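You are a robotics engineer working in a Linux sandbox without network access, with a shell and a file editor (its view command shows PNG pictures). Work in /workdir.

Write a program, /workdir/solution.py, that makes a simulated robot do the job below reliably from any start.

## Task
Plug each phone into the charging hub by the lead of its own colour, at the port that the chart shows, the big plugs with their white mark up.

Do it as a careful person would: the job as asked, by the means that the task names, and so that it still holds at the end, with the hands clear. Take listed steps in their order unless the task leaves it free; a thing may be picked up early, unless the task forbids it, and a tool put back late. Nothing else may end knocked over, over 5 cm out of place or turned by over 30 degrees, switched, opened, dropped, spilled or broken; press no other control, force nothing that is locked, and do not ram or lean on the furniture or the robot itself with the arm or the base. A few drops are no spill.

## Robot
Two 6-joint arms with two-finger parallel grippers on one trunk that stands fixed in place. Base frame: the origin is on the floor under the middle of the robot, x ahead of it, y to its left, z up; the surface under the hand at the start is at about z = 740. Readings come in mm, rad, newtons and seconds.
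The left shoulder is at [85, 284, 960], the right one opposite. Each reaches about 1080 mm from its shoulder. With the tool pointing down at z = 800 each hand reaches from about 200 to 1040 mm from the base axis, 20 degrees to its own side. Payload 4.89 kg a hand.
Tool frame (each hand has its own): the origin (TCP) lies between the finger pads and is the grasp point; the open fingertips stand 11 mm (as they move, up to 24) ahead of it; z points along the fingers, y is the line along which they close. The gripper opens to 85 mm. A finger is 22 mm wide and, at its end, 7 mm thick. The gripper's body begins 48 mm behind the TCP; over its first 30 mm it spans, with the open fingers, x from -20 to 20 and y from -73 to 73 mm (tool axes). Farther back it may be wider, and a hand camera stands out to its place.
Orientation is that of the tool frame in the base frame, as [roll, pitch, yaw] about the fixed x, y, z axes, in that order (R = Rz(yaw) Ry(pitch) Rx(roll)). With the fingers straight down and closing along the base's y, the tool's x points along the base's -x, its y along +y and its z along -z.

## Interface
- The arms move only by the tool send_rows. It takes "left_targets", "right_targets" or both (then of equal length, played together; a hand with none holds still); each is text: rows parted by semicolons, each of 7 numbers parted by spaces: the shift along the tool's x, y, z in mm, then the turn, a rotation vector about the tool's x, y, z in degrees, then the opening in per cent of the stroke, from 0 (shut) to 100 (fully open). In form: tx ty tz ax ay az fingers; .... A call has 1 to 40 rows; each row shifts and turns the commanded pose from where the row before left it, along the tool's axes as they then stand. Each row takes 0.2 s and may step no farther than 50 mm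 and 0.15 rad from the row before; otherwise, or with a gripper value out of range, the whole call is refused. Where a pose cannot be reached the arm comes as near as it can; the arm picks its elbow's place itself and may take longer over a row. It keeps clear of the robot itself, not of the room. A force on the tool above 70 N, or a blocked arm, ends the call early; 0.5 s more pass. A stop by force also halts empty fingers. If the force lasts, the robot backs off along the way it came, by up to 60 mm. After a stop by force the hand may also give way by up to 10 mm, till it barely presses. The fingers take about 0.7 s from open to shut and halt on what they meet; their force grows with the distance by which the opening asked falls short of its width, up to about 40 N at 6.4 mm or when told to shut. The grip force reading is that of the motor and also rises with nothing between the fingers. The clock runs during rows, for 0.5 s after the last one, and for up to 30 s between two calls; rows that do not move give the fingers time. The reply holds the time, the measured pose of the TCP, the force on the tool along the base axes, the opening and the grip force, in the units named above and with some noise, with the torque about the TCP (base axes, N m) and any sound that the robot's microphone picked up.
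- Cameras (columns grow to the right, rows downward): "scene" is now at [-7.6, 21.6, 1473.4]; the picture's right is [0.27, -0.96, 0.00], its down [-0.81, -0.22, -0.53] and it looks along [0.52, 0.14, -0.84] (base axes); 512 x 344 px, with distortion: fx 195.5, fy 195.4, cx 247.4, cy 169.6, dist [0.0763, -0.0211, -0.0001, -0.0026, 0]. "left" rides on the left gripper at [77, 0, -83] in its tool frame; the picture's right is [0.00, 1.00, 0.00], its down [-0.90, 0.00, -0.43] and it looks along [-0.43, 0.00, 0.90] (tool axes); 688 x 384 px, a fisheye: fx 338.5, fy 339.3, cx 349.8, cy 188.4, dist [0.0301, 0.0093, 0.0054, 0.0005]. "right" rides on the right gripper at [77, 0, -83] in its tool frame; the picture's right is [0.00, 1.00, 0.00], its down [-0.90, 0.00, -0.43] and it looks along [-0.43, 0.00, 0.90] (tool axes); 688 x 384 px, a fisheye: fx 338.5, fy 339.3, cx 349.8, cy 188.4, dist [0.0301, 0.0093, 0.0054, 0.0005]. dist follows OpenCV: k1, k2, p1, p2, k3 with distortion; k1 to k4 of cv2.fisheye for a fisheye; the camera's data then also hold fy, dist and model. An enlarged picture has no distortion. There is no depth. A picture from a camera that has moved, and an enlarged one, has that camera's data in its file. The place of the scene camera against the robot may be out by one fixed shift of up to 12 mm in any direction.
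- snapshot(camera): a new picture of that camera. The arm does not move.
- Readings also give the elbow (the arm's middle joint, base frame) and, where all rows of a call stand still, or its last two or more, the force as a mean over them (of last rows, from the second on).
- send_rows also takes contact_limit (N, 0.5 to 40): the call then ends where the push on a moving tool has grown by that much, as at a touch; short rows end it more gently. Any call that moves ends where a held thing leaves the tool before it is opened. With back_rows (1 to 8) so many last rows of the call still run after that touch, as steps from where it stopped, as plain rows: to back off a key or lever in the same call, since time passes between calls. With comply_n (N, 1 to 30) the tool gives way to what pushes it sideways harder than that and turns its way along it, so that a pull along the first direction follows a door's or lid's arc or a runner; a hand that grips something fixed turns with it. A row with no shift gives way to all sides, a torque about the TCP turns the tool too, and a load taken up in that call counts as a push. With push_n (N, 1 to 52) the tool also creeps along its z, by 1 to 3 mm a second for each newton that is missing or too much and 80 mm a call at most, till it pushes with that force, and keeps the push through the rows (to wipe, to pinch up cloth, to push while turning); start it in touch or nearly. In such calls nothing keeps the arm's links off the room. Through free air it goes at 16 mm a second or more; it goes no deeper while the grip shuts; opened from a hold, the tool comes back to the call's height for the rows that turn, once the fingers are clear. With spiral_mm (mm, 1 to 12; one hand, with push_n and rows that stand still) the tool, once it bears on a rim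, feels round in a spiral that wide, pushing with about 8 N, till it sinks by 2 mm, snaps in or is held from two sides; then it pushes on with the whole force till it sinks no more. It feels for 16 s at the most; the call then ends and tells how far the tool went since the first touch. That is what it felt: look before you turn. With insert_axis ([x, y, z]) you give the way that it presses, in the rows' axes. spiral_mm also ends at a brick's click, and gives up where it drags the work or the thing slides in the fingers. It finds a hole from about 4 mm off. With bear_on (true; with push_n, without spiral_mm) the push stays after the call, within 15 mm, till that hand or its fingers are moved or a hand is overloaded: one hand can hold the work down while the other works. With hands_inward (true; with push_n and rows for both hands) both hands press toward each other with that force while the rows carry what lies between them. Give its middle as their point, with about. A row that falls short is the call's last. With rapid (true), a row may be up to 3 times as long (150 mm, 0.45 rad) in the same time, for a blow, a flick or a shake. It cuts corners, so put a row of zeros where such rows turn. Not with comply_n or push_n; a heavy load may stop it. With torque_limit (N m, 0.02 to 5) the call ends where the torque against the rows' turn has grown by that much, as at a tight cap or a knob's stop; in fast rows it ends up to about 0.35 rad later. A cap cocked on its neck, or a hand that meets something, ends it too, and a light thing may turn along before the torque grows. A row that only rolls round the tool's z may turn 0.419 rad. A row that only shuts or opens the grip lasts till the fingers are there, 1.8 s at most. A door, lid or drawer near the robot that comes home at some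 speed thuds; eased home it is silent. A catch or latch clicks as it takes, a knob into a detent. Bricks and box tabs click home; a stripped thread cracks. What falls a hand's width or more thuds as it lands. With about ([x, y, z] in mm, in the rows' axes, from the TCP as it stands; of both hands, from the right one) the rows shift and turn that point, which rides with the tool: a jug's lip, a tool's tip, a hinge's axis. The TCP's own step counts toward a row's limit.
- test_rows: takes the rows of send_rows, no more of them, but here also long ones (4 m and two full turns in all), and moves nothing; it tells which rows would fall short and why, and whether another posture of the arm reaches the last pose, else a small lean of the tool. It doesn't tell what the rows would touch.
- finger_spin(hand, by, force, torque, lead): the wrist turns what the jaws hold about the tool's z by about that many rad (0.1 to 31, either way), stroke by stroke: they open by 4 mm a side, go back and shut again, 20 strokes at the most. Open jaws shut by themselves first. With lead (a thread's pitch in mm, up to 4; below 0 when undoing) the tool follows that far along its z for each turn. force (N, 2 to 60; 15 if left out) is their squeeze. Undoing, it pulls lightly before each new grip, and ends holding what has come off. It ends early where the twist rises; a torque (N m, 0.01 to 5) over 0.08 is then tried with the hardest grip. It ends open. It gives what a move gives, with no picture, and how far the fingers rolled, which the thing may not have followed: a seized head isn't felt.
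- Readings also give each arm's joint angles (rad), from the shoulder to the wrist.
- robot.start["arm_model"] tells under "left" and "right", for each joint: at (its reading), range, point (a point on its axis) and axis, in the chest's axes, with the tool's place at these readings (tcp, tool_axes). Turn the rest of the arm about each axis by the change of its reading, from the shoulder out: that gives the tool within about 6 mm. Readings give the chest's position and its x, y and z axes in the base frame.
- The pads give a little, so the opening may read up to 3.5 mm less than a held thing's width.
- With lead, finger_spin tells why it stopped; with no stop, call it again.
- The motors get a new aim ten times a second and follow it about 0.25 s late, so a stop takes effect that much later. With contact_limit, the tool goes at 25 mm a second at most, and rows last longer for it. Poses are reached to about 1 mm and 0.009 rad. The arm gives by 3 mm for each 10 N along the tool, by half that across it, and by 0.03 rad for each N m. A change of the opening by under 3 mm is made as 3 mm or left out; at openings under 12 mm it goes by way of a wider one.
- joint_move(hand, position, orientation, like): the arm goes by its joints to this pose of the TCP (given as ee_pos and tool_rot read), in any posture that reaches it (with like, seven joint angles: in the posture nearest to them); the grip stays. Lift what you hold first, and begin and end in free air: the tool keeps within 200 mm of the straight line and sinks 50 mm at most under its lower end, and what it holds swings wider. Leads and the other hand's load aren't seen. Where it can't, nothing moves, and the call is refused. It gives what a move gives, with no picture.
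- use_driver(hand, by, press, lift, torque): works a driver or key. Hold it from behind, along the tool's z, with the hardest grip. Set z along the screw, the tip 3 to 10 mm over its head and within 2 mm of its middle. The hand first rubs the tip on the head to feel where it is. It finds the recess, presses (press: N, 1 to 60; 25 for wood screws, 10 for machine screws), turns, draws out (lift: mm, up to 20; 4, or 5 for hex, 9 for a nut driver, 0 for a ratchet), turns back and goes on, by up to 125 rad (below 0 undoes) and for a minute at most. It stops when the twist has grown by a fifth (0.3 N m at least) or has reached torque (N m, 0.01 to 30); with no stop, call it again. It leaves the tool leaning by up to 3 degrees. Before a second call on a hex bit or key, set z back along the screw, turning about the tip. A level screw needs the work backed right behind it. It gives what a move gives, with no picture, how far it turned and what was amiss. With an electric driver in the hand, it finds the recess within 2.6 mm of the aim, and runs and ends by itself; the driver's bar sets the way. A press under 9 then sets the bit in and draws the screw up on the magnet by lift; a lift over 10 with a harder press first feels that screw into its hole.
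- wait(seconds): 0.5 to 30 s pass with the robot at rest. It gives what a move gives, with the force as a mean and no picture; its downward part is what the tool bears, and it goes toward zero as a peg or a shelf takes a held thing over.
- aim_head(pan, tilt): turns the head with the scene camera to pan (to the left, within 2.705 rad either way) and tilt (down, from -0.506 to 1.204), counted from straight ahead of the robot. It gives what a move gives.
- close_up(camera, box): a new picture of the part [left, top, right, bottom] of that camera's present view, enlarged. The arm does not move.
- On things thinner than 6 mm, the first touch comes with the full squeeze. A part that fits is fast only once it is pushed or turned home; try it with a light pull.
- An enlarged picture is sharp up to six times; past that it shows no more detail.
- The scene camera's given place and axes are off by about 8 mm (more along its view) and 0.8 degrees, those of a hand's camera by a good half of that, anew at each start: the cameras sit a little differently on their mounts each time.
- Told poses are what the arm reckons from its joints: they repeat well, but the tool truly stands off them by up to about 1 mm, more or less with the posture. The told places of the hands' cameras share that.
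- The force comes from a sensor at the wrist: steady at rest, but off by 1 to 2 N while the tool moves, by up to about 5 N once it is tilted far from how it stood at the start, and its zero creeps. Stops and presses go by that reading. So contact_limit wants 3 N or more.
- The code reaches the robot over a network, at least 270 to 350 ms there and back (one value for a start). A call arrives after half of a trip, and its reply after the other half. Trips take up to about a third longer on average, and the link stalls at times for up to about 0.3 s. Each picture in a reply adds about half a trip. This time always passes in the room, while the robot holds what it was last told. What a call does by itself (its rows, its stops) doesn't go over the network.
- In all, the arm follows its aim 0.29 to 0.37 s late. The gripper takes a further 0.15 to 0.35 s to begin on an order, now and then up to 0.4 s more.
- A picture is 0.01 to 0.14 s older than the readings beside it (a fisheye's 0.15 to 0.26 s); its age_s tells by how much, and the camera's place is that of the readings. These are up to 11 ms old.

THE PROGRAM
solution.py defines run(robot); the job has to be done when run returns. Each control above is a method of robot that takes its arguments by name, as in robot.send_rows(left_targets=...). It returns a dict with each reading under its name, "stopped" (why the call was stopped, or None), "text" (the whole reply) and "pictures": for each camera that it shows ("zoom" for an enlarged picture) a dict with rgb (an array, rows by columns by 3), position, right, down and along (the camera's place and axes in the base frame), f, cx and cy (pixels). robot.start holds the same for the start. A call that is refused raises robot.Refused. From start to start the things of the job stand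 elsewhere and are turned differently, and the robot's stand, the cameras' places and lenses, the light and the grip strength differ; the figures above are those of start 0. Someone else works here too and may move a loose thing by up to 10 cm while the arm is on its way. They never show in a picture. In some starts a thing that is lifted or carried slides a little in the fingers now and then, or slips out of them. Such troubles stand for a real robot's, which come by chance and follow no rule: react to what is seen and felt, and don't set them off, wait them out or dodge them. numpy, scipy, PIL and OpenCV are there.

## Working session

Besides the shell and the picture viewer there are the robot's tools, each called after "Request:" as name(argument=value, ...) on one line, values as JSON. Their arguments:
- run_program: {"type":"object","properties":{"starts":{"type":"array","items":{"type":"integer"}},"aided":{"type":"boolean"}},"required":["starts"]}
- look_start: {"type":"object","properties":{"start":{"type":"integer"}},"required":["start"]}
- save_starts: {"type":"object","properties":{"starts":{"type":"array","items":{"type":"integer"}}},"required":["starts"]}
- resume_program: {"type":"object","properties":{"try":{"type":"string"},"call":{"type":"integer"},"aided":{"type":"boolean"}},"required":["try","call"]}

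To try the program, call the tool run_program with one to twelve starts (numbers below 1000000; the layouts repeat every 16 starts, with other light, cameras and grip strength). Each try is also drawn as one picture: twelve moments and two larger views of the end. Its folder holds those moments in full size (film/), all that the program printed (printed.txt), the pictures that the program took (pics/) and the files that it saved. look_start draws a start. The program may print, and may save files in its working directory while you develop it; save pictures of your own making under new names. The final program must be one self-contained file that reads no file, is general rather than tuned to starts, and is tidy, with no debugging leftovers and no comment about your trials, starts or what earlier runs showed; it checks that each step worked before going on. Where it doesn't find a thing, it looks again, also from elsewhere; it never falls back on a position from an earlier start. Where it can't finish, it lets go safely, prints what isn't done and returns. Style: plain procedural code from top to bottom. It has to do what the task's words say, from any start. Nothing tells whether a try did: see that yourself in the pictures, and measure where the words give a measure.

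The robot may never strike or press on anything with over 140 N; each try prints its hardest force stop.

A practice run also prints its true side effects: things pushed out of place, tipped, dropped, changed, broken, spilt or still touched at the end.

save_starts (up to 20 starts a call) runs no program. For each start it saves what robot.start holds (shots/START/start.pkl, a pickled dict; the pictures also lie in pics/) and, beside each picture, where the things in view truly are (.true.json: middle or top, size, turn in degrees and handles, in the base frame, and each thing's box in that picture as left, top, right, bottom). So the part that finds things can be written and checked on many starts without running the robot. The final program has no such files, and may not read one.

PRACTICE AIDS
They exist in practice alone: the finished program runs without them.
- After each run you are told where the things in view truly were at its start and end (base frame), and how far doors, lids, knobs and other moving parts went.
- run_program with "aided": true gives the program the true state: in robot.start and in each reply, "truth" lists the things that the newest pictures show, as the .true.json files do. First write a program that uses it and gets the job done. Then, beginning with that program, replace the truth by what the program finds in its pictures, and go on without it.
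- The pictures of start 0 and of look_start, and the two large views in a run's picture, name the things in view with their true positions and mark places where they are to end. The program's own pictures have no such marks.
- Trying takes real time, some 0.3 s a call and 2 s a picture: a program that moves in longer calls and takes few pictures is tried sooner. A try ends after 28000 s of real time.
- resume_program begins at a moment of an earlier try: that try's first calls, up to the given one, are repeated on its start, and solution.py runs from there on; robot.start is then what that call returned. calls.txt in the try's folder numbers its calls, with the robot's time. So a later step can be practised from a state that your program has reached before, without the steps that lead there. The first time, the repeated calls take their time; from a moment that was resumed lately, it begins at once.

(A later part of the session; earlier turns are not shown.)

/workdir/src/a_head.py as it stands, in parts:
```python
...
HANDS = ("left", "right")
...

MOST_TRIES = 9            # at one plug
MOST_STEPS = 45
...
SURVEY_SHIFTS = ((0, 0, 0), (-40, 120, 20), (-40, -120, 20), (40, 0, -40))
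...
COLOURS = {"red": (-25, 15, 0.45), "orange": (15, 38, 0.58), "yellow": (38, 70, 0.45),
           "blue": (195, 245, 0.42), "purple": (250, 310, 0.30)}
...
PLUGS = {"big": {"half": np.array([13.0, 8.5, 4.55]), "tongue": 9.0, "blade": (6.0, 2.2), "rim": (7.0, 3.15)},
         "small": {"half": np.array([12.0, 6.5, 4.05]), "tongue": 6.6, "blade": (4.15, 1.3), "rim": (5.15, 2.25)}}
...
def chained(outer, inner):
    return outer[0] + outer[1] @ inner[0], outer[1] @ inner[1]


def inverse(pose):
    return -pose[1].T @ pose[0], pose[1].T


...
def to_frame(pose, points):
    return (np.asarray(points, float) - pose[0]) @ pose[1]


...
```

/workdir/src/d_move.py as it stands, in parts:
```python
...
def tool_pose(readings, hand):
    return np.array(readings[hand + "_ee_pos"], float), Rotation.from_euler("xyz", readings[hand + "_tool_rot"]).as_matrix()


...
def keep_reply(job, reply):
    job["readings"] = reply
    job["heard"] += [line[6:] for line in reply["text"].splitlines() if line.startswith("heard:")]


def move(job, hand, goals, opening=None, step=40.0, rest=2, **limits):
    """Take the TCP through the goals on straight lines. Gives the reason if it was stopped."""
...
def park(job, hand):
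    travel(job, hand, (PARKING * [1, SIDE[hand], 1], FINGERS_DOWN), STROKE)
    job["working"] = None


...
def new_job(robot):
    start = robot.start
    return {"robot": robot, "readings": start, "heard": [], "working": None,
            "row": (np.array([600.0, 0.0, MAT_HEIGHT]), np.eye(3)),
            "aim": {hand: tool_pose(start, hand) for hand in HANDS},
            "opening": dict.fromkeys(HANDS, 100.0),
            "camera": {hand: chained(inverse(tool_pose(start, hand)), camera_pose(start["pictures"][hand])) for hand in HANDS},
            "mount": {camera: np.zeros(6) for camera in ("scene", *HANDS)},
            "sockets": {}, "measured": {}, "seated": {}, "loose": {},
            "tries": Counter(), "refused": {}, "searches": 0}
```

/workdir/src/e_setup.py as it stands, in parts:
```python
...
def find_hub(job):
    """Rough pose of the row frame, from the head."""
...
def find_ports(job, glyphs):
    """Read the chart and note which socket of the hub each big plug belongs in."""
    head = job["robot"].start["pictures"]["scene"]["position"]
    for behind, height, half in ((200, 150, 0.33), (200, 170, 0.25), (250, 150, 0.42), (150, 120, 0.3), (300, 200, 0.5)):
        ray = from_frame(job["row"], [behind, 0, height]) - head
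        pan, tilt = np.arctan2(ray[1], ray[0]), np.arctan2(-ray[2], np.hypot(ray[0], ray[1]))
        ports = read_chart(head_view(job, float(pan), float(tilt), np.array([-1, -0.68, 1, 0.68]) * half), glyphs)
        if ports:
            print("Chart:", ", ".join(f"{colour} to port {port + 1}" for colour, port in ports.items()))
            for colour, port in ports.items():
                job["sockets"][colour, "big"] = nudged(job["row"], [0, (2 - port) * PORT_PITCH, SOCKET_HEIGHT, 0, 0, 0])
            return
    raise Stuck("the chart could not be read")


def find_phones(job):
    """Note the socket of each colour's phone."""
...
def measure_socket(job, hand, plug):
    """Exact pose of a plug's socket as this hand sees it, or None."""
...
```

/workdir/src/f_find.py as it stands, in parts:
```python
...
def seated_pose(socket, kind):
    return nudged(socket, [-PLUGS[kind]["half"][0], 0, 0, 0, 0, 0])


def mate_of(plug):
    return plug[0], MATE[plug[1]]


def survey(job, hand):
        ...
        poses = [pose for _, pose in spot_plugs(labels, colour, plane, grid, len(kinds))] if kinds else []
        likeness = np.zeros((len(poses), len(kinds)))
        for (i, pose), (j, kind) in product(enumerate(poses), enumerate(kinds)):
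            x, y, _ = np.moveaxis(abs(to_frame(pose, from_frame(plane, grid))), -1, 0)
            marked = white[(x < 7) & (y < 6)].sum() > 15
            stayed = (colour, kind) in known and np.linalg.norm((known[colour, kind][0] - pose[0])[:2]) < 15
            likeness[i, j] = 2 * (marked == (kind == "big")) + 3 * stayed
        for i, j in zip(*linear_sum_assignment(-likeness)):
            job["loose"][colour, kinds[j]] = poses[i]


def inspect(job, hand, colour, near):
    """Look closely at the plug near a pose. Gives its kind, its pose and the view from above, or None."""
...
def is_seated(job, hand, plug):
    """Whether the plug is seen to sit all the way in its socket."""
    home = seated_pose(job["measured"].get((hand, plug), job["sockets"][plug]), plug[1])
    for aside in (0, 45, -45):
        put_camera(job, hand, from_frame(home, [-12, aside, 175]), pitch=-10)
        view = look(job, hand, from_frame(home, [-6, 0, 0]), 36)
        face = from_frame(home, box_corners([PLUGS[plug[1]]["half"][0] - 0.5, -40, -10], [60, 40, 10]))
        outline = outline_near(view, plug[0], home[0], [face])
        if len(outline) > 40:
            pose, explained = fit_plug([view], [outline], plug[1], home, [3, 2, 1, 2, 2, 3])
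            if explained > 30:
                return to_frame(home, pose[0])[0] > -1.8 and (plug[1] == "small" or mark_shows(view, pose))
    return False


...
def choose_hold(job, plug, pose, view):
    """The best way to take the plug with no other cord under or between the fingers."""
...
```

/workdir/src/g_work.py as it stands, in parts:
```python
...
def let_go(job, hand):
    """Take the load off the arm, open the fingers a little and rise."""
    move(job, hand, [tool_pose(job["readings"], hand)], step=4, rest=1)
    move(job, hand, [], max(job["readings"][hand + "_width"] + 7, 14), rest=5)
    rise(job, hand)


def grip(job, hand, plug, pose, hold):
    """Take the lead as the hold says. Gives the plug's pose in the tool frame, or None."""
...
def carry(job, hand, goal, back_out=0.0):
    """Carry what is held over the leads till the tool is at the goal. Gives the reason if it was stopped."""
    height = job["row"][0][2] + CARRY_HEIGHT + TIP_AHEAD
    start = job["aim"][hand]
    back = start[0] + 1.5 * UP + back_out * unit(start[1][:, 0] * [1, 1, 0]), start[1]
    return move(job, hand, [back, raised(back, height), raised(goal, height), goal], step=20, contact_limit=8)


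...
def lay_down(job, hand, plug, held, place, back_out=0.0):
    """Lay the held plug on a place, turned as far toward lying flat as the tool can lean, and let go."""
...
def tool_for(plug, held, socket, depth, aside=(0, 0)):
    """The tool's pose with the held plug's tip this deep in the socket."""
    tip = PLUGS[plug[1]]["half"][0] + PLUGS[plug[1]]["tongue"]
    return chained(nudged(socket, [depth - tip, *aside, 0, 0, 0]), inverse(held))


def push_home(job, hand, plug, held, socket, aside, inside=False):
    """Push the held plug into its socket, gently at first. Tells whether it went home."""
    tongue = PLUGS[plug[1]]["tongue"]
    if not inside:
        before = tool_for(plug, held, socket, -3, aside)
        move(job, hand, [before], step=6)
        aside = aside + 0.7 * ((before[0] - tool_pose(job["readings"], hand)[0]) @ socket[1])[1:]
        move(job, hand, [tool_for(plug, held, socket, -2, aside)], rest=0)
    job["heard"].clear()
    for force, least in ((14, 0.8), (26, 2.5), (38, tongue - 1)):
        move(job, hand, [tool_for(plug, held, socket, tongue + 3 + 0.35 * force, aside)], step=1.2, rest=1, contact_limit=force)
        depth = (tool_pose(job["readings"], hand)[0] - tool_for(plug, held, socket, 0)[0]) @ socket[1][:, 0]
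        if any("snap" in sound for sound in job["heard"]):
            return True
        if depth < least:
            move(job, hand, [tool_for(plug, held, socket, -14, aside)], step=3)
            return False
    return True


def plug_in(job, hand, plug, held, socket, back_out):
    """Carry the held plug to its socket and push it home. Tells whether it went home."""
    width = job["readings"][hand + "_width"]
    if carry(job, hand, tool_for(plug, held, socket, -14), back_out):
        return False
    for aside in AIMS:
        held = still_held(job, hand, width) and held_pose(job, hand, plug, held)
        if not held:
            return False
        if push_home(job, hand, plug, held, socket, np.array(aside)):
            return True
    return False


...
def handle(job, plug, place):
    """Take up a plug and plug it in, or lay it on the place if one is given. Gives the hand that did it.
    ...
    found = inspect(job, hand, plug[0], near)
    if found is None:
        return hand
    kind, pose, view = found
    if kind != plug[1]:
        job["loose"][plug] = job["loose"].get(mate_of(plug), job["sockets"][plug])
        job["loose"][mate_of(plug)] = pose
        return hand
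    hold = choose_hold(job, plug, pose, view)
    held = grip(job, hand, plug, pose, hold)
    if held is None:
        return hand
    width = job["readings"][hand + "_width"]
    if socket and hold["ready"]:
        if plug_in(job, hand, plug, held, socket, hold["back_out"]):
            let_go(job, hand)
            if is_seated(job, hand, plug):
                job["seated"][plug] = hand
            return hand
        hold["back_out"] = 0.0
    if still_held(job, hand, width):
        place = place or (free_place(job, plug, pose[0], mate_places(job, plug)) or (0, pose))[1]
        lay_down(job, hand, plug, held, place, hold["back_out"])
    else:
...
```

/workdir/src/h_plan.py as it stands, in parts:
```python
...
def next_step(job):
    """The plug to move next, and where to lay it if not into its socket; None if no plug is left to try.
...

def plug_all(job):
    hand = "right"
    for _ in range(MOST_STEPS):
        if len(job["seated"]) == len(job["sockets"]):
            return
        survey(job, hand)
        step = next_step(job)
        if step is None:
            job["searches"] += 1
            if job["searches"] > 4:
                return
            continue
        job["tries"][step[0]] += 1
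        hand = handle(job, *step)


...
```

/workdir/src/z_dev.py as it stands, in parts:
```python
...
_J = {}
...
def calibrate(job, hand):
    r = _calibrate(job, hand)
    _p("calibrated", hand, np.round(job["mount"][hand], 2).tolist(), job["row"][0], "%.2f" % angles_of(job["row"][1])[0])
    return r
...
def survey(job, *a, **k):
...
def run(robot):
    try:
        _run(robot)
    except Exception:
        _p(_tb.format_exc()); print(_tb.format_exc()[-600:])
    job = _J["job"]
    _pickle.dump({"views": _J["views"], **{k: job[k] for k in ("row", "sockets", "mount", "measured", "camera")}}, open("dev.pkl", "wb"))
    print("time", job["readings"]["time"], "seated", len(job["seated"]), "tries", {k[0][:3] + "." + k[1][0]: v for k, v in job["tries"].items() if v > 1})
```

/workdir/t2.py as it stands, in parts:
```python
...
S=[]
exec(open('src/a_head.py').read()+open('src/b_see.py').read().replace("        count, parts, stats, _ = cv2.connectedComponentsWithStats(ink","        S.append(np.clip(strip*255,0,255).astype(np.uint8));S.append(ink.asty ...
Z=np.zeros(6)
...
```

```bash
cd /workdir && cp -r src src_v009 && python3 - <<'EOF'
import re
def sub(f,a,b):
    s=open(f).read(); assert s.count(a)==1,(f,a,s.count(a)); open(f,'w').write(s.replace(a,b))
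sub('src/d_move.py','''    job["heard"] += [line[6:] for line in reply["text"].splitlines() if line.startswith("heard:")]
''','''    for line in reply["text"].splitlines():
        if line.startswith("heard:"):
            job["heard"] |= {sound for sound in ("snap", "pop") if sound in line}
''')
sub('src/d_move.py','"heard": [],','"heard": set(),')
sub('src/d_move.py','''"sockets": {}, "measured": {}, "seated": {}, "loose": {},''','''"sockets": {}, "measured": {}, "seated": {}, "unchecked": set(), "loose": {}, "pushed": set(),''')
sub('src/g_work.py','''    job["heard"].clear()
''','''    job["heard"].discard("snap")
    job["pushed"].add(plug)
''')
sub('src/g_work.py','''        if any("snap" in sound for sound in job["heard"]):
''','''        if "snap" in job["heard"]:
''')
sub('src/f_find.py','''            job["loose"][colour, kinds[j]] = poses[i]
''','''            job["loose"][colour, kinds[j]] = poses[i]
    for plug in job["pushed"] - {*job["seated"], *job["loose"]}:
        job["loose"][plug] = seated_pose(job["sockets"][plug], plug[1])
''')
sub('src/f_find.py','''def mate_of(plug):''','''def short_of_home(socket, kind, pose):
    """How far a plug that stands in the socket has still to go; None if it is not in the socket."""
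    offset, axes = chained(inverse(seated_pose(socket, kind)), pose)
    inside = -offset[0] < PLUGS[kind]["tongue"] and np.linalg.norm(offset[1:]) < 3 and axes.trace() > 2.9
    return -offset[0] if inside else None


def mate_of(plug):''')
sub('src/f_find.py','to_frame(home, pose[0])[0] > -1.8','-to_frame(home, pose[0])[0] < SEATED_GAP')
sub('src/a_head.py','''MOST_TRIES = 9 ''','''SEATED_GAP = 1.8          # at most, between a seated plug's body and the socket's face
MOST_TRIES = 9 ''')
sub('src/g_work.py','''    hold = choose_hold(job, plug, pose, view)
    held = grip(job, hand, plug, pose, hold)
    if held is None:
        return hand
    width = job["readings"][hand + "_width"]
    if socket and hold["ready"]:
        if plug_in(job, hand, plug, held, socket, hold["back_out"]):
''','''    short = short_of_home(socket or job["sockets"][plug], kind, pose)
    if short is not None and short < SEATED_GAP:
        job["seated"][plug] = hand
        return hand
    hold = choose_hold(job, plug, pose, view)
    job["unchecked"] = set(job["seated"])
    held = grip(job, hand, plug, pose, hold)
    if held is None:
        return hand
    width = job["readings"][hand + "_width"]
    if socket and hold["ready"]:
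        if short and push_home(job, hand, plug, held, socket) or plug_in(job, hand, plug, held, socket, hold["back_out"]):
''')
sub('src/g_work.py','''def push_home(job, hand, plug, held, socket, aside, inside=False):
    """Push the held plug into its socket, gently at first. Tells whether it went home."""
    tongue = PLUGS[plug[1]]["tongue"]
    if not inside:
        before = tool_for(plug, held, socket, -3, aside)
        move(job, hand, [before], step=6)
        aside = aside + 0.7 * ((before[0] - tool_pose(job["readings"], hand)[0]) @ socket[1])[1:]
        move(job, hand, [tool_for(plug, held, socket, -2, aside)], rest=0)
''','''def line_up(job, hand, plug, held, socket, aside):
    """Bring the held plug's tip just before its socket. Gives the aim that makes up for the arm's error."""
    before = tool_for(plug, held, socket, -3, aside)
    move(job, hand, [before], step=6)
    aside = aside + 0.7 * ((before[0] - tool_pose(job["readings"], hand)[0]) @ socket[1])[1:]
    move(job, hand, [tool_for(plug, held, socket, -2, aside)], rest=0)
    return aside


def push_home(job, hand, plug, held, socket, aside=(0, 0)):
    """Push the held plug into its socket, gently at first. Tells whether it went home."""
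    tongue = PLUGS[plug[1]]["tongue"]
''')
sub('src/g_work.py','if push_home(job, hand, plug, held, socket, np.array(aside)):','if push_home(job, hand, plug, held, socket, line_up(job, hand, plug, held, socket, np.array(aside))):')
s=open('src/h_plan.py').read()
i=s.index('def plug_all')
s=s[:i]+'''def check_seated(job):
    """Look again at the seated plugs that the work since may have pulled at."""
    job["heard"].discard("pop")
    for plug in sorted(job["unchecked"], key=lambda plug: (job["seated"][plug] != job["working"], job["sockets"][plug][0][1])):
        if not is_seated(job, job["seated"][plug], plug):
            del job["seated"][plug]
    job["unchecked"] = set()


def plug_all(job):
    hand = "right"
    for _ in range(MOST_STEPS):
        if "pop" in job["heard"] or len(job["seated"]) == len(job["sockets"]):
            check_seated(job)
        if len(job["seated"]) == len(job["sockets"]):
            return
        survey(job, hand)
        step = next_step(job)
        if step is None:
            job["searches"] += 1
            if job["searches"] > len(SURVEY_SHIFTS):
                break
        else:
            job["tries"][step[0]] += 1
            hand = handle(job, *step)
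    check_seated(job)


def run(robot):
    job = new_job(robot)
    try:
        for hand in HANDS:
            park(job, hand)
        find_hub(job)
        for hand in HANDS:
            glyphs = calibrate(job, hand)
        find_phones(job)
        park(job, job["working"])
        find_ports(job, glyphs)
        plug_all(job)
    except (Stuck, robot.Refused) as reason:
        print("Stopped:", reason)
        if job["working"]:
            let_go(job, job["working"])
    if job["working"]:
        park(job, job["working"])
    missing = [f"{kind} {colour}" for colour in COLOURS for kind in PLUGS if (colour, kind) not in job["seated"]]
    print("Not plugged in: " + ", ".join(missing) if missing else "All ten plugs are in.")
'''
open('src/h_plan.py','w').write(s)
sub('src/z_dev.py','''    job = _J["job"]
''','''    job = _J["job"]
    survey(job, "right")
    park(job, "right")
''')
sub('src/e_setup.py','''            print("Chart:", ", ".join(f"{colour} to port {port + 1}" for colour, port in ports.items()))
''','''            print("Chart:", ", ".join(f"{colour} {port + 1}" for colour, port in ports.items()))
''')
EOF
./build.sh; python3 -c "import solution"; python3 -m pyflakes solution.py 2>&1 | head
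```

```text
1287 solution.py
python3.13: No module named pyflakes
```

Request:
run_program(starts=[0,2,3,5,6,7,8,9,10,11,12,13])

```text
start 0: the program ran to its end; ended at 1254 s after 625 calls; force stops 0; side effects: none; picture: runs/010_start0/film.png
truly, at the start (base frame, mm): red lead middle [412.0, 190.0, 744.0]; big red plug middle [515.0, 245.0, 745.0], turned -83.0 degrees; small red plug middle [528.0, 160.0, 745.0], turned -84.0 degrees; yellow lead middle [488.0, -110.0, 742.0]; big yellow plug middle [607.0, -95.0, 744.0], turned -105.0 degrees; small yellow plug middle [583.0, -182.0, 744.0], turned -105.0 degrees; blue lead middle [418.0, 316.0, 742.0]; big blue plug middle [494.0, 409.0, 744.0], turned -61.0 degrees; small blue plug middle [537.0, 330.0, 744.0], turned -61.0 degrees; orange lead middle [467.0, 189.0, 743.0]; big orange plug middle [584.0, 163.0, 744.0], turned -126.0 degrees; small orange plug middle [530.0, 89.0, 744.0], turned -123.0 degrees; purple lead middle [355.0, -21.0, 742.0]; big purple plug middle [442.0, 60.0, 744.0], turned -69.0 degrees; small purple plug middle [474.0, -24.0, 744.0], turned -69.0 degrees
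truly, at the end (base frame, mm): red lead middle [521.0, 52.0, 770.0]; big red plug middle [617.0, 136.0, 772.0], turned -89.0 degrees; small red plug middle [546.0, 31.0, 757.0], turned 26.0 degrees; yellow lead middle [524.0, -42.0, 764.0]; big yellow plug middle [617.0, 64.0, 772.0], turned -89.0 degrees; small yellow plug middle [495.0, -35.0, 762.0], turned -49.0 degrees; blue lead middle [523.0, 51.0, 758.0]; big blue plug middle [617.0, 172.0, 772.0], turned -90.0 degrees; small blue plug middle [617.0, -50.0, 772.0], turned -91.0 degrees; orange lead middle [526.0, -3.0, 757.0]; big orange plug middle [617.0, 100.0, 772.0], turned -90.0 degrees; small orange plug middle [617.0, -140.0, 772.0], turned -92.0 degrees; purple lead middle [526.0, -103.0, 755.0]; big purple plug middle [617.0, 28.0, 772.0], turned -90.0 degrees; small purple plug middle [617.0, -230.0, 772.0], turned -92.0 degrees; boxed phone middle [485.0, -567.0, 748.0], turned 0.0 degrees
Chart: red 2, orange 3, yellow 4, blue 1, purple 5
Not plugged in: small red, small yellow
time 1254.2 seated 8 tries {'ora.b': 3, 'red.s': 9, 'yel.s': 9}

start 2: the program ran to its end; ended at 1278 s after 615 calls; force stops 0; side effects: none; picture: runs/010_start2/film.png
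truly, at the start (base frame, mm): red lead middle [428.0, 98.0, 742.0]; big red plug middle [545.0, 124.0, 744.0], turned -99.0 degrees; small red plug middle [530.0, 36.0, 744.0], turned -99.0 degrees; yellow lead middle [409.0, -285.0, 743.0]; big yellow plug middle [525.0, -311.0, 745.0], turned -124.0 degrees; small yellow plug middle [474.0, -385.0, 744.0], turned -124.0 degrees; blue lead middle [382.0, 290.0, 742.0]; big blue plug middle [499.0, 264.0, 744.0], turned -125.0 degrees; small blue plug middle [447.0, 190.0, 744.0], turned -125.0 degrees; orange lead middle [382.0, -113.0, 742.0]; big orange plug middle [444.0, -11.0, 744.0], turned -53.0 degrees; small orange plug middle [498.0, -83.0, 744.0], turned -53.0 degrees; purple lead middle [420.0, -258.0, 744.0]; big purple plug middle [506.0, -177.0, 744.0], turned -70.0 degrees; small purple plug middle [541.0, -261.0, 744.0], turned -69.0 degrees
truly, at the end (base frame, mm): red lead middle [492.0, 120.0, 762.0]; big red plug middle [567.0, 36.0, 772.0], turned -90.0 degrees; small red plug middle [567.0, 240.0, 772.0], turned -89.0 degrees; yellow lead middle [512.0, -10.0, 771.0]; big yellow plug middle [566.0, -37.0, 772.0], turned -86.0 degrees; small yellow plug middle [565.0, 146.0, 772.0], turned -75.0 degrees; blue lead middle [475.0, -16.0, 756.0]; big blue plug middle [567.0, 72.0, 772.0], turned -90.0 degrees; small blue plug middle [566.0, -149.0, 772.0], turned -94.0 degrees; orange lead middle [480.0, -135.0, 755.0]; big orange plug middle [567.0, 0.0, 772.0], turned -89.0 degrees; small orange plug middle [567.0, -240.0, 771.0], turned -89.0 degrees; purple lead middle [483.0, -200.0, 761.0]; big purple plug middle [411.0, -235.0, 750.0], turned -138.0 degrees; small purple plug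 middle [566.0, -328.0, 772.0], turned 82.0 degrees; boxed phone middle [435.0, -667.0, 748.0], turned 0.0 degrees
Chart: red 2, orange 3, yellow 4, blue 1, purple 5
Not plugged in: big purple
time 1277.9 seated 9 tries {'red.s': 2, 'pur.s': 2, 'pur.b': 9}

start 3: the program ran to its end; ended at 896 s after 417 calls; force stops 0; side effects: none; picture: runs/010_start3/film.png
truly, at the start (base frame, mm): red lead middle [293.0, 137.0, 742.0]; big red plug middle [407.0, 172.0, 744.0], turned -95.0 degrees; small red plug middle [399.0, 82.0, 744.0], turned -95.0 degrees; yellow lead middle [293.0, -168.0, 744.0]; big yellow plug middle [411.0, -144.0, 744.0], turned -100.0 degrees; small yellow plug middle [394.0, -232.0, 744.0], turned -101.0 degrees; blue lead middle [383.0, 250.0, 742.0]; big blue plug middle [494.0, 295.0, 744.0], turned -90.0 degrees; small blue plug middle [493.0, 205.0, 744.0], turned -90.0 degrees; orange lead middle [345.0, 38.0, 742.0]; big orange plug middle [467.0, 61.0, 744.0], turned -107.0 degrees; small orange plug middle [440.0, -25.0, 744.0], turned -107.0 degrees; purple lead middle [354.0, -131.0, 742.0]; big purple plug middle [467.0, -91.0, 744.0], turned -93.0 degrees; small purple plug middle [462.0, -181.0, 744.0], turned -93.0 degrees
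truly, at the end (base frame, mm): red lead middle [427.0, 190.0, 771.0]; big red plug middle [517.0, 86.0, 772.0], turned -90.0 degrees; small red plug middle [517.0, 290.0, 772.0], turned -90.0 degrees; yellow lead middle [424.0, 103.0, 774.0]; big yellow plug middle [517.0, 14.0, 772.0], turned -90.0 degrees; small yellow plug middle [517.0, 200.0, 772.0], turned -90.0 degrees; blue lead middle [419.0, 13.0, 755.0]; big blue plug middle [517.0, 122.0, 772.0], turned -90.0 degrees; small blue plug middle [517.0, -100.0, 772.0], turned -91.0 degrees; orange lead middle [422.0, -74.0, 756.0]; big orange plug middle [517.0, 50.0, 772.0], turned -90.0 degrees; small orange plug middle [517.0, -189.0, 772.0], turned -91.0 degrees; purple lead middle [426.0, -150.0, 756.0]; big purple plug middle [517.0, -22.0, 772.0], turned -89.0 degrees; small purple plug middle [517.0, -280.0, 772.0], turned -91.0 degrees; boxed phone middle [385.0, -617.0, 748.0], turned 0.0 degrees
Chart: red 2, orange 3, yellow 4, blue 1, purple 5
All ten plugs are in.
time 895.8 seated 10 tries {'red.s': 2, 'yel.b': 2}

start 5: the program ran to its end; ended at 1139 s after 564 calls; force stops 0; side effects: none; picture: runs/010_start5/film.png
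truly, at the start (base frame, mm): red lead middle [315.0, 139.0, 742.0]; big red plug middle [421.0, 193.0, 744.0], turned -85.0 degrees; small red plug middle [429.0, 103.0, 744.0], turned -85.0 degrees; yellow lead middle [300.0, -300.0, 742.0]; big yellow plug middle [416.0, -270.0, 744.0], turned -98.0 degrees; small yellow plug middle [403.0, -360.0, 744.0], turned -98.0 degrees; blue lead middle [317.0, 269.0, 742.0]; big blue plug middle [424.0, 322.0, 744.0], turned -86.0 degrees; small blue plug middle [430.0, 232.0, 744.0], turned -86.0 degrees; orange lead middle [336.0, 36.0, 742.0]; big orange plug middle [454.0, 66.0, 744.0], turned -97.0 degrees; small orange plug middle [437.0, -23.0, 744.0], turned -95.0 degrees; purple lead middle [264.0, -37.0, 743.0]; big purple plug middle [377.0, -2.0, 745.0], turned -97.0 degrees; small purple plug middle [372.0, -94.0, 744.0], turned -96.0 degrees; cable packet middle [535.0, -622.0, 750.0], turned -2.0 degrees
truly, at the end (base frame, mm): red lead middle [424.0, 178.0, 763.0]; big red plug middle [516.0, 87.0, 772.0], turned -94.0 degrees; small red plug middle [516.0, 289.0, 772.0], turned -87.0 degrees; yellow lead middle [432.0, 92.0, 765.0]; big yellow plug middle [516.0, 15.0, 772.0], turned -93.0 degrees; small yellow plug middle [517.0, 200.0, 772.0], turned -90.0 degrees; blue lead middle [418.0, 19.0, 761.0]; big blue plug middle [517.0, 122.0, 772.0], turned -90.0 degrees; small blue plug middle [517.0, -100.0, 772.0], turned -91.0 degrees; orange lead middle [422.0, -70.0, 755.0]; big orange plug middle [517.0, 50.0, 772.0], turned -90.0 degrees; small orange plug middle [517.0, -189.0, 772.0], turned -91.0 degrees; purple lead middle [426.0, -152.0, 756.0]; big purple plug middle [517.0, -22.0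, 772.0], turned -89.0 degrees; small purple plug middle [517.0, -280.0, 772.0], turned -91.0 degrees; boxed phone middle [385.0, -617.0, 748.0], turned 0.0 degrees
Chart: red 2, orange 3, yellow 4, blue 1, purple 5
All ten plugs are in.
time 1139.0 seated 10 tries {'red.s': 2, 'blu.s': 3, 'blu.b': 5, 'yel.s': 2}

start 6: the program ran to its end; ended at 920 s after 418 calls; force stops 0; side effects: none; picture: runs/010_start6/film.png
truly, at the start (base frame, mm): red lead middle [346.0, 28.0, 742.0]; big red plug middle [455.0, 77.0, 744.0], turned -88.0 degrees; small red plug middle [458.0, -13.0, 744.0], turned -88.0 degrees; yellow lead middle [378.0, -443.0, 742.0]; big yellow plug middle [482.0, -384.0, 744.0], turned -82.0 degrees; small yellow plug middle [494.0, -473.0, 744.0], turned -82.0 degrees; blue lead middle [404.0, 228.0, 742.0]; big blue plug middle [523.0, 241.0, 744.0], turned -106.0 degrees; small blue plug middle [498.0, 155.0, 744.0], turned -106.0 degrees; orange lead middle [343.0, -67.0, 742.0]; big orange plug middle [472.0, -46.0, 744.0], turned -93.0 degrees; small orange plug middle [433.0, -120.0, 744.0], turned -94.0 degrees; purple lead middle [381.0, -185.0, 742.0]; big purple plug middle [499.0, -207.0, 744.0], turned -119.0 degrees; small purple plug middle [449.0, -282.0, 744.0], turned -123.0 degrees
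truly, at the end (base frame, mm): red lead middle [477.0, 86.0, 770.0]; big red plug middle [567.0, -14.0, 772.0], turned -91.0 degrees; small red plug middle [567.0, 190.0, 772.0], turned -89.0 degrees; yellow lead middle [475.0, 2.0, 774.0]; big yellow plug middle [567.0, -86.0, 772.0], turned -90.0 degrees; small yellow plug middle [566.0, 100.0, 771.0], turned -90.0 degrees; blue lead middle [469.0, -87.0, 756.0]; big blue plug middle [567.0, 22.0, 772.0], turned -90.0 degrees; small blue plug middle [567.0, -199.0, 772.0], turned -90.0 degrees; orange lead middle [472.0, -170.0, 756.0]; big orange plug middle [567.0, -50.0, 772.0], turned -90.0 degrees; small orange plug middle [567.0, -289.0, 772.0], turned -90.0 degrees; purple lead middle [476.0, -249.0, 756.0]; big purple plug middle [567.0, -122.0, 772.0], turned -90.0 degrees; small purple plug middle [567.0, -379.0, 772.0], turned -91.0 degrees; boxed phone middle [435.0, -717.0, 748.0], turned 0.0 degrees
Chart: red 2, orange 3, yellow 4, blue 1, purple 5
All ten plugs are in.
time 919.6 seated 10 tries {'red.s': 2, 'blu.s': 2}

start 7: the program ran to its end; ended at 900 s after 423 calls; force stops 0; side effects: none; picture: runs/010_start7/film.png
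truly, at the start (base frame, mm): red lead middle [354.0, 238.0, 742.0]; big red plug middle [472.0, 216.0, 744.0], turned -123.0 degrees; small red plug middle [423.0, 140.0, 744.0], turned -123.0 degrees; yellow lead middle [284.0, -120.0, 739.0]; big yellow plug middle [393.0, -70.0, 744.0], turned -88.0 degrees; small yellow plug middle [395.0, -164.0, 745.0], turned -88.0 degrees; blue lead middle [414.0, 294.0, 742.0]; big blue plug middle [497.0, 324.0, 744.0], turned -66.0 degrees; small blue plug middle [534.0, 242.0, 744.0], turned -66.0 degrees; orange lead middle [379.0, 91.0, 742.0]; big orange plug middle [502.0, 108.0, 744.0], turned -110.0 degrees; small orange plug middle [472.0, 23.0, 744.0], turned -110.0 degrees; purple lead middle [430.0, -178.0, 742.0]; big purple plug middle [529.0, -111.0, 744.0], turned -78.0 degrees; small purple plug middle [547.0, -199.0, 744.0], turned -78.0 degrees
truly, at the end (base frame, mm): red lead middle [476.0, 239.0, 770.0]; big red plug middle [567.0, 136.0, 772.0], turned -90.0 degrees; small red plug middle [567.0, 340.0, 772.0], turned -90.0 degrees; yellow lead middle [475.0, 151.0, 770.0]; big yellow plug middle [567.0, 64.0, 772.0], turned -90.0 degrees; small yellow plug middle [566.0, 250.0, 771.0], turned -90.0 degrees; blue lead middle [475.0, 81.0, 757.0]; big blue plug middle [567.0, 172.0, 772.0], turned -90.0 degrees; small blue plug middle [567.0, -50.0, 772.0], turned -91.0 degrees; orange lead middle [472.0, -26.0, 756.0]; big orange plug middle [567.0, 100.0, 772.0], turned -90.0 degrees; small orange plug middle [567.0, -140.0, 772.0], turned -91.0 degrees; purple lead middle [476.0, -100.0, 756.0]; big purple plug middle [567.0, 28.0, 772.0], turned -90.0 degrees; small purple plug middle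 [567.0, -230.0, 772.0], turned -91.0 degrees; boxed phone middle [435.0, -567.0, 748.0], turned 0.0 degrees
Chart: red 2, orange 3, yellow 4, blue 1, purple 5
All ten plugs are in.
time 899.5 seated 10 tries {'red.s': 2, 'yel.s': 2}

start 8: the program ran to its end; ended at 885 s after 418 calls; force stops 0; side effects: none; picture: runs/010_start8/film.png
truly, at the start (base frame, mm): red lead middle [301.0, 54.0, 745.0]; big red plug middle [411.0, 106.0, 744.0], turned -87.0 degrees; small red plug middle [412.0, 15.0, 745.0], turned -84.0 degrees; yellow lead middle [358.0, -292.0, 742.0]; big yellow plug middle [466.0, -240.0, 744.0], turned -86.0 degrees; small yellow plug middle [472.0, -330.0, 744.0], turned -86.0 degrees; blue lead middle [375.0, 307.0, 742.0]; big blue plug middle [493.0, 326.0, 744.0], turned -103.0 degrees; small blue plug middle [472.0, 238.0, 744.0], turned -103.0 degrees; orange lead middle [371.0, -20.0, 744.0]; big orange plug middle [480.0, 27.0, 744.0], turned -90.0 degrees; small orange plug middle [483.0, -63.0, 744.0], turned -90.0 degrees; purple lead middle [365.0, -41.0, 742.0]; big purple plug middle [498.0, -22.0, 744.0], turned -95.0 degrees; small purple plug middle [448.0, -104.0, 744.0], turned -100.0 degrees
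truly, at the end (base frame, mm): red lead middle [427.0, 183.0, 769.0]; big red plug middle [517.0, 86.0, 772.0], turned -90.0 degrees; small red plug middle [517.0, 290.0, 772.0], turned -89.0 degrees; yellow lead middle [435.0, 100.0, 760.0]; big yellow plug middle [517.0, 14.0, 772.0], turned -91.0 degrees; small yellow plug middle [517.0, 200.0, 772.0], turned -88.0 degrees; blue lead middle [418.0, 11.0, 759.0]; big blue plug middle [517.0, 122.0, 772.0], turned -90.0 degrees; small blue plug middle [517.0, -100.0, 772.0], turned -90.0 degrees; orange lead middle [422.0, -72.0, 755.0]; big orange plug middle [517.0, 50.0, 772.0], turned -90.0 degrees; small orange plug middle [517.0, -190.0, 772.0], turned -91.0 degrees; purple lead middle [426.0, -148.0, 757.0]; big purple plug middle [517.0, -22.0, 772.0], turned -90.0 degrees; small purple plug middle [517.0, -280.0, 772.0], turned -90.0 degrees; boxed phone middle [385.0, -617.0, 748.0], turned 0.0 degrees
Chart: red 2, orange 3, yellow 4, blue 1, purple 5
All ten plugs are in.
time 885.0 seated 10 tries {'pur.b': 2, 'blu.b': 2}

start 9: the program ran to its end; ended at 1402 s after 701 calls; force stops 0; side effects: none; picture: runs/010_start9/film.png
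truly, at the start (base frame, mm): red lead middle [292.0, 158.0, 742.0]; big red plug middle [409.0, 185.0, 744.0], turned -99.0 degrees; small red plug middle [394.0, 96.0, 744.0], turned -99.0 degrees; yellow lead middle [306.0, -171.0, 744.0]; big yellow plug middle [416.0, -141.0, 744.0], turned -103.0 degrees; small yellow plug middle [413.0, -236.0, 744.0], turned -101.0 degrees; blue lead middle [381.0, 307.0, 742.0]; big blue plug middle [479.0, 376.0, 744.0], turned -77.0 degrees; small blue plug middle [498.0, 288.0, 744.0], turned -77.0 degrees; orange lead middle [370.0, 115.0, 743.0]; big orange plug middle [486.0, 146.0, 744.0], turned -97.0 degrees; small orange plug middle [475.0, 57.0, 744.0], turned -97.0 degrees; purple lead middle [271.0, -76.0, 742.0]; big purple plug middle [387.0, -71.0, 744.0], turned -110.0 degrees; small purple plug middle [359.0, -164.0, 744.0], turned -112.0 degrees
truly, at the end (base frame, mm): red lead middle [416.0, 19.0, 751.0]; big red plug middle [517.0, 86.0, 772.0], turned -90.0 degrees; small red plug middle [508.0, -113.0, 745.0], turned -129.0 degrees; yellow lead middle [465.0, 54.0, 770.0]; big yellow plug middle [517.0, 14.0, 772.0], turned -89.0 degrees; small yellow plug middle [516.0, 199.0, 772.0], turned -88.0 degrees; blue lead middle [417.0, 22.0, 757.0]; big blue plug middle [517.0, 122.0, 772.0], turned -90.0 degrees; small blue plug middle [515.0, -98.0, 770.0], turned -97.0 degrees; orange lead middle [436.0, -29.0, 754.0]; big orange plug middle [480.0, 132.0, 744.0], turned -43.0 degrees; small orange plug middle [515.0, -187.0, 772.0], turned -102.0 degrees; purple lead middle [427.0, -156.0, 754.0]; big purple plug middle [517.0, -22.0, 772.0], turned -90.0 degrees; small purple plug middle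 [517.0, -280.0, 772.0], turned -91.0 degrees; boxed phone middle [385.0, -617.0, 748.0], turned 0.0 degrees
Chart: red 2, orange 3, yellow 4, blue 1, purple 5
Not plugged in: small red, big orange
time 1402.0 seated 8 tries {'red.s': 9, 'ora.s': 4, 'ora.b': 3, 'blu.s': 2}

start 10: the program ran to its end; ended at 1381 s after 668 calls; force stops 0; side effects: none; picture: runs/010_start10/film.png
truly, at the start (base frame, mm): red lead middle [298.0, 113.0, 744.0]; big red plug middle [420.0, 100.0, 745.0], turned -119.0 degrees; small red plug middle [365.0, 12.0, 745.0], turned -121.0 degrees; yellow lead middle [260.0, -218.0, 742.0]; big yellow plug middle [380.0, -213.0, 744.0], turned -110.0 degrees; small yellow plug middle [349.0, -298.0, 744.0], turned -110.0 degrees; blue lead middle [351.0, 182.0, 743.0]; big blue plug middle [411.0, 285.0, 744.0], turned -52.0 degrees; small blue plug middle [466.0, 214.0, 744.0], turned -52.0 degrees; orange lead middle [353.0, 6.0, 742.0]; big orange plug middle [465.0, 47.0, 744.0], turned -92.0 degrees; small orange plug middle [462.0, -43.0, 744.0], turned -92.0 degrees; purple lead middle [282.0, -113.0, 742.0]; big purple plug middle [391.0, -63.0, 744.0], turned -87.0 degrees; small purple plug middle [395.0, -153.0, 744.0], turned -87.0 degrees
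truly, at the end (base frame, mm): red lead middle [454.0, 158.0, 763.0]; big red plug middle [517.0, 86.0, 771.0], turned -91.0 degrees; small red plug middle [517.0, 289.0, 772.0], turned -88.0 degrees; yellow lead middle [451.0, 93.0, 762.0]; big yellow plug middle [517.0, 14.0, 772.0], turned -91.0 degrees; small yellow plug middle [516.0, 199.0, 772.0], turned -87.0 degrees; blue lead middle [438.0, 34.0, 765.0]; big blue plug middle [517.0, 122.0, 772.0], turned -90.0 degrees; small blue plug middle [517.0, -100.0, 772.0], turned -91.0 degrees; orange lead middle [422.0, -69.0, 755.0]; big orange plug middle [517.0, 50.0, 772.0], turned -90.0 degrees; small orange plug middle [517.0, -190.0, 772.0], turned -91.0 degrees; purple lead middle [426.0, -150.0, 755.0]; big purple plug middle [517.0, -22.0, 772.0], turned -90.0 degrees; small purple plug middle [517.0, -280.0, 772.0], turned -91.0 degrees; boxed phone middle [385.0, -617.0, 748.0], turned 0.0 degrees
Chart: red 2, orange 3, yellow 4, blue 1, purple 5
All ten plugs are in.
time 1380.5 seated 10 tries {'red.s': 3, 'pur.b': 2, 'blu.b': 9}

start 11: the program ran to its end; ended at 1233 s after 622 calls; force stops 0; side effects: none; picture: runs/010_start11/film.png
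truly, at the start (base frame, mm): red lead middle [279.0, 133.0, 742.0]; big red plug middle [398.0, 150.0, 744.0], turned -104.0 degrees; small red plug middle [376.0, 63.0, 744.0], turned -104.0 degrees; yellow lead middle [376.0, -228.0, 742.0]; big yellow plug middle [480.0, -169.0, 744.0], turned -83.0 degrees; small yellow plug middle [491.0, -258.0, 744.0], turned -83.0 degrees; blue lead middle [304.0, 315.0, 742.0]; big blue plug middle [392.0, 395.0, 744.0], turned -70.0 degrees; small blue plug middle [423.0, 311.0, 744.0], turned -70.0 degrees; orange lead middle [367.0, -28.0, 742.0]; big orange plug middle [482.0, 4.0, 744.0], turned -96.0 degrees; small orange plug middle [472.0, -85.0, 744.0], turned -96.0 degrees; purple lead middle [292.0, -61.0, 743.0]; big purple plug middle [411.0, -57.0, 744.0], turned -110.0 degrees; small purple plug middle [380.0, -141.0, 744.0], turned -110.0 degrees
truly, at the end (base frame, mm): red lead middle [466.0, 207.0, 768.0]; big red plug middle [517.0, 136.0, 772.0], turned -90.0 degrees; small red plug middle [517.0, 340.0, 772.0], turned -89.0 degrees; yellow lead middle [423.0, 151.0, 769.0]; big yellow plug middle [517.0, 64.0, 772.0], turned -90.0 degrees; small yellow plug middle [517.0, 250.0, 772.0], turned -90.0 degrees; blue lead middle [418.0, 66.0, 761.0]; big blue plug middle [517.0, 172.0, 772.0], turned -90.0 degrees; small blue plug middle [517.0, -50.0, 772.0], turned -91.0 degrees; orange lead middle [422.0, -20.0, 756.0]; big orange plug middle [517.0, 100.0, 772.0], turned -89.0 degrees; small orange plug middle [517.0, -140.0, 772.0], turned -91.0 degrees; purple lead middle [425.0, -101.0, 756.0]; big purple plug middle [517.0, 28.0, 772.0], turned -90.0 degrees; small purple plug middle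 [517.0, -230.0, 771.0], turned -91.0 degrees; boxed phone middle [385.0, -567.0, 748.0], turned 0.0 degrees
Chart: red 2, orange 3, yellow 4, blue 1, purple 5
All ten plugs are in.
time 1233.1 seated 10 tries {'yel.s': 9, 'blu.s': 6}

start 12: the program ran to its end; ended at 1650 s after 858 calls; force stops 0; side effects: none; picture: runs/010_start12/film.png
truly, at the start (base frame, mm): red lead middle [426.0, 220.0, 743.0]; big red plug middle [548.0, 224.0, 744.0], turned -115.0 degrees; small red plug middle [510.0, 143.0, 744.0], turned -115.0 degrees; yellow lead middle [346.0, -105.0, 742.0]; big yellow plug middle [465.0, -97.0, 744.0], turned -108.0 degrees; small yellow plug middle [436.0, -182.0, 744.0], turned -108.0 degrees; blue lead middle [341.0, 221.0, 742.0]; big blue plug middle [440.0, 288.0, 744.0], turned -78.0 degrees; small blue plug middle [458.0, 200.0, 744.0], turned -78.0 degrees; orange lead middle [400.0, 47.0, 742.0]; big orange plug middle [513.0, 83.0, 744.0], turned -95.0 degrees; small orange plug middle [506.0, -7.0, 744.0], turned -95.0 degrees; purple lead middle [401.0, 32.0, 742.0]; big purple plug middle [520.0, 37.0, 744.0], turned -109.0 degrees; small purple plug middle [490.0, -48.0, 744.0], turned -110.0 degrees
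truly, at the end (base frame, mm): red lead middle [478.0, 237.0, 762.0]; big red plug middle [567.0, 136.0, 772.0], turned -90.0 degrees; small red plug middle [567.0, 340.0, 772.0], turned -90.0 degrees; yellow lead middle [479.0, 150.0, 764.0]; big yellow plug middle [567.0, 64.0, 772.0], turned -90.0 degrees; small yellow plug middle [567.0, 250.0, 772.0], turned -89.0 degrees; blue lead middle [422.0, 124.0, 758.0]; big blue plug middle [565.0, 172.0, 772.0], turned -88.0 degrees; small blue plug middle [469.0, 1.0, 744.0], turned -124.0 degrees; orange lead middle [425.0, 34.0, 749.0]; big orange plug middle [567.0, 100.0, 772.0], turned -90.0 degrees; small orange plug middle [478.0, -88.0, 744.0], turned -119.0 degrees; purple lead middle [427.0, 14.0, 750.0]; big purple plug middle [567.0, 28.0, 772.0], turned -90.0 degrees; small purple plug middle [467.0, -105.0, 744.0], turned -130.0 degrees; boxed phone middle [435.0, -567.0, 748.0], turned 0.0 degrees
Chart: red 2, orange 3, yellow 4, blue 1, purple 5
Not plugged in: small orange, small blue, small purple
time 1649.9 seated 7 tries {'red.s': 2, 'ora.s': 9, 'pur.s': 9, 'blu.s': 9, 'blu.b': 2, 'ora.b': 2}

start 13: the program ran to its end; ended at 1355 s after 668 calls; force stops 0; side effects: none; picture: runs/010_start13/film.png
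truly, at the start (base frame, mm): red lead middle [284.0, 128.0, 744.0]; big red plug middle [397.0, 167.0, 744.0], turned -93.0 degrees; small red plug middle [392.0, 77.0, 744.0], turned -93.0 degrees; yellow lead middle [361.0, -250.0, 742.0]; big yellow plug middle [480.0, -233.0, 744.0], turned -103.0 degrees; small yellow plug middle [458.0, -320.0, 744.0], turned -104.0 degrees; blue lead middle [323.0, 185.0, 742.0]; big blue plug middle [437.0, 222.0, 744.0], turned -94.0 degrees; small blue plug middle [430.0, 132.0, 744.0], turned -94.0 degrees; orange lead middle [365.0, -13.0, 742.0]; big orange plug middle [468.0, 48.0, 744.0], turned -81.0 degrees; small orange plug middle [481.0, -41.0, 744.0], turned -81.0 degrees; purple lead middle [385.0, -148.0, 742.0]; big purple plug middle [493.0, -98.0, 744.0], turned -86.0 degrees; small purple plug middle [498.0, -188.0, 744.0], turned -87.0 degrees
truly, at the end (base frame, mm): red lead middle [425.0, 190.0, 770.0]; big red plug middle [517.0, 86.0, 772.0], turned -90.0 degrees; small red plug middle [516.0, 289.0, 772.0], turned -87.0 degrees; yellow lead middle [462.0, 59.0, 771.0]; big yellow plug middle [517.0, 14.0, 772.0], turned -90.0 degrees; small yellow plug middle [517.0, 200.0, 772.0], turned -89.0 degrees; blue lead middle [427.0, 30.0, 760.0]; big blue plug middle [517.0, 122.0, 772.0], turned -90.0 degrees; small blue plug middle [517.0, -100.0, 772.0], turned -91.0 degrees; orange lead middle [422.0, -70.0, 756.0]; big orange plug middle [517.0, 50.0, 772.0], turned -90.0 degrees; small orange plug middle [517.0, -190.0, 772.0], turned -90.0 degrees; purple lead middle [466.0, -117.0, 769.0]; big purple plug middle [517.0, -23.0, 771.0], turned -88.0 degrees; small purple plug middle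 [516.0, -278.0, 772.0], turned -96.0 degrees; boxed phone middle [385.0, -617.0, 748.0], turned 0.0 degrees
Chart: red 2, orange 3, yellow 4, blue 1, purple 5
All ten plugs are in.
time 1354.6 seated 10 tries {'ora.s': 6, 'red.s': 8, 'red.b': 2, 'yel.s': 3}
```

```bash
cd /workdir && cat > log.sh <<'EOF'
#!/bin/bash
# compact log: log.sh RUN [from] [to]
awk -v a=${2:-0} -v b=${3:-99999} '$1+0>=a && $1+0<=b' runs/$1/dev.txt | grep -v " pic \|measure_socket.*<\|  handle \| survey \|lay_down.*-> None\|carry.*None\|plug_in\|None  $\|3.5 stopped.*limit" | sed -e 's/stopped in row \([0-9]*\) ([a-z]* hand)/r\1/; s/  */ /g; s/\[ /[/g; s/ \]/]/g; s/\. / /g; s/\.\]/]/g; s/opening/op/; s/depth:[0-9.]*, //; s/{\.\.}//; s/(right (\([a-z]*\) \([a-z]*\)))/R/; s/(left (\([a-z]*\) \([a-z]*\)))/L/; s/choose_hold (([a-z ]*))/hold/' | cut -c1-${4:-190}
EOF
chmod +x log.sh; ./log.sh 010_start0 | grep -v "is_seated.*True\|push_home.*True\|snap" | awk '$1>400' | head -90; ls runs/010_start0/map_* | wc -l
```

```text
 412.7 grip L -> <[-1.6 -0 20.1] [0 -0 0]>
 423.3 held_pose L -> <[-1.5 0.3 20.2] [0 -0.5 0]>
 443.8 >> handle ((blue small) None)
 460.7 inspect (left blue) -> (small <[-93.1 230.2 4] [28.6 -0.1 -0.9]> )
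 460.7 hold -> {pose:<[-95.3 229 4] [28.6 -0.1 -0]>, op:20.06, width:13.00, turn:0, ready:True, blocked:0, back_out:0.00}
 475.9 grip L -> <[-2.3 -0 20.1] [0 -0 0]>
 496.5 held_pose L -> <[-2 0.2 20.1] [0 0.1 0]>
 503.2 mv l [-16.9 -150.5 52.4] err [-11.2 -0 0.8] F [-1.2 -0.1 -1] w 12.8 14 r10: limit 
 519.7 >> handle ((blue big) None)
 535.4 inspect (left blue) -> (big <[-114.1 181.6 4.8] [84.3 -0.1 0.4]> )
 535.4 hold -> {pose:<[-114.3 179.6 4.8] [84.3 -0.1 0]>, op:24.03, width:17.00, turn:0, ready:True, blocked:0, back_out:0.00}
 552.6 grip L -> <[-1.9 0 20.2] [0 -0 0]>
 563.0 held_pose L -> <[-2.1 0.2 20.1] [0 -0.4 0]>
 570.0 mv l [-20 71.4 52.8] err [-11.7 0 0.5] F [-0.6 0.3 -0.8] w 17.2 14 r11: limit 
 586.3 >> handle ((red big) None)
 601.5 inspect (left red) -> (big <[-223.1 -18.8 4.8] [138.6 -0.1 0]> )
 601.5 hold -> {pose:<[-221.6 -20.1 4.8] [138.6 -0.1 0]>, op:24.00, width:17.00, turn:0, ready:True, blocked:0, back_out:0.00}
 619.3 grip L -> <[-2.1 0 20] [0 -0 0]>
 632.1 held_pose L -> <[-1.8 0.3 20.3] [0 -0.2 0]>
 639.1 mv l [-18.8 35.5 52.4] err [-11 -0.3 -0.3] F [-0.5 0.5 -1.9] w 17.2 14 r12: limit 
 655.5 >> handle ((red small) None)
 671.4 inspect (left red) -> (small <[-90.9 -10.4 7.7] [98.2 -17.2 -0.4]> )
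 671.4 hold -> {pose:<[-85.1 -51 7.7] [98 -0 0]>, op:14.00, width:None, turn:0, ready:False, blocked:0, back_out:51.10}
 687.6 grip L -> <[-40.8 -0.1 17.9] [0.1 -17.6 -0.3]>
 687.6 >> lay_down (left (red small) <[-40.8 -0.1 17.9] [0.1 -17.6 -0.3]> <[-200 -100 4] [-16.4 -0 0]> 51.10)
 716.1 heard ['heard: thud']
 716.1 >> handle ((red small) None)
 725.0 inspect (left red) -> (big <[-94.3 -70.1 35.5] [-89 -15.1 155.1]> )
 730.9 >> handle ((red small) None)
 739.6 inspect (left red) -> (big <[-94.5 -69.4 36.1] [-88.7 -15.8 154.8]> )
 745.3 >> handle ((yellow big) None)
 766.1 inspect (right yellow) -> (big <[-21.7 -195.2 5.9] [-16.6 -0.2 -0.1]> )
 766.1 hold -> {pose:<[-26 -193.9 5.9] [-16.6 -0.2 0]>, op:24.01, width:17.00, turn:0, ready:True, blocked:0, back_out:0.00}
 780.8 grip R -> <[-3.8 -0 19.2] [0 -0 0]>
 792.3 held_pose R -> <[-4.5 0.9 18.9] [0 -0.2 0]>
 799.4 mv r [-20.2 -36.2 52.6] err [-10.3 0.3 0.3] F [1.8 0.4 1.3] w 16.8 14 r12: limit 
 815.7 >> handle ((yellow small) None)
 835.5 inspect (left yellow) -> (small <[-15.5 -297.7 4.7] [-23.6 -0.3 -0.1]> )
 835.5 hold -> {pose:<[-30.2 -291.3 4.8] [-23.6 -0.3 0]>, op:20.01, width:13.00, turn:0, ready:False, blocked:0, back_out:9.60}
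 849.0 grip L -> <[-15.5 0 19.7] [0 -0 0]>
 849.0 >> lay_down (left (yellow small) <[-15.5 0 19.7] [0 -0 0]> <[-190 -140 4] [-5.2 -0 0]> 9.60)
 877.3 >> handle ((yellow small) None)
 895.4 inspect (left yellow) -> None
 900.5 >> handle ((yellow small) None)
 918.8 inspect (left yellow) -> None
 923.9 >> handle ((red small) None)
 938.7 inspect (left red) -> (small <[-84.1 -70.5 15.1] [-71.4 -52.6 -9.7]> )
 938.7 hold -> {pose:<[-98.1 -36.3 15.1] [-63.4 -0 0]>, op:14.00, width:None, turn:0, ready:False, blocked:71.25, back_out:55}
 961.7 grip L -> None
 965.4 >> handle ((red small) None)
 974.6 inspect (left red) -> (big <[-90.2 -69.2 40] [-87.7 23 17.9]> )
 980.8 >> handle ((red small) None)
 989.8 inspect (left red) -> (big <[-90.3 -68.3 41.1] [-87.8 23.2 18.3]> )
 995.7 >> handle ((yellow small) None)
1014.0 inspect (left yellow) -> None
1019.2 >> handle ((yellow small) None)
1037.7 inspect (left yellow) -> None
1042.8 >> handle ((yellow small) None)
1061.0 inspect (left yellow) -> None
1066.2 >> handle ((red small) None)
1075.2 inspect (left red) -> (big <[-90.1 -69.1 40.3] [-87.9 22.9 17.3]> )
1081.1 >> handle ((red small) None)
1090.0 inspect (left red) -> (big <[-90.3 -69.6 40] [-87.5 22.8 17.9]> )
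1095.8 >> handle ((red small) None)
1104.9 inspect (left red) -> (big <[-90.1 -69.2 40.2] [-87.6 23 18.1]> )
1110.7 >> handle ((yellow small) None)
1128.9 inspect (left yellow) -> None
1134.0 >> handle ((yellow small) None)
1152.2 inspect (left yellow) -> None
1157.3 >> handle ((yellow small) None)
1175.6 inspect (left yellow) -> None
34
```

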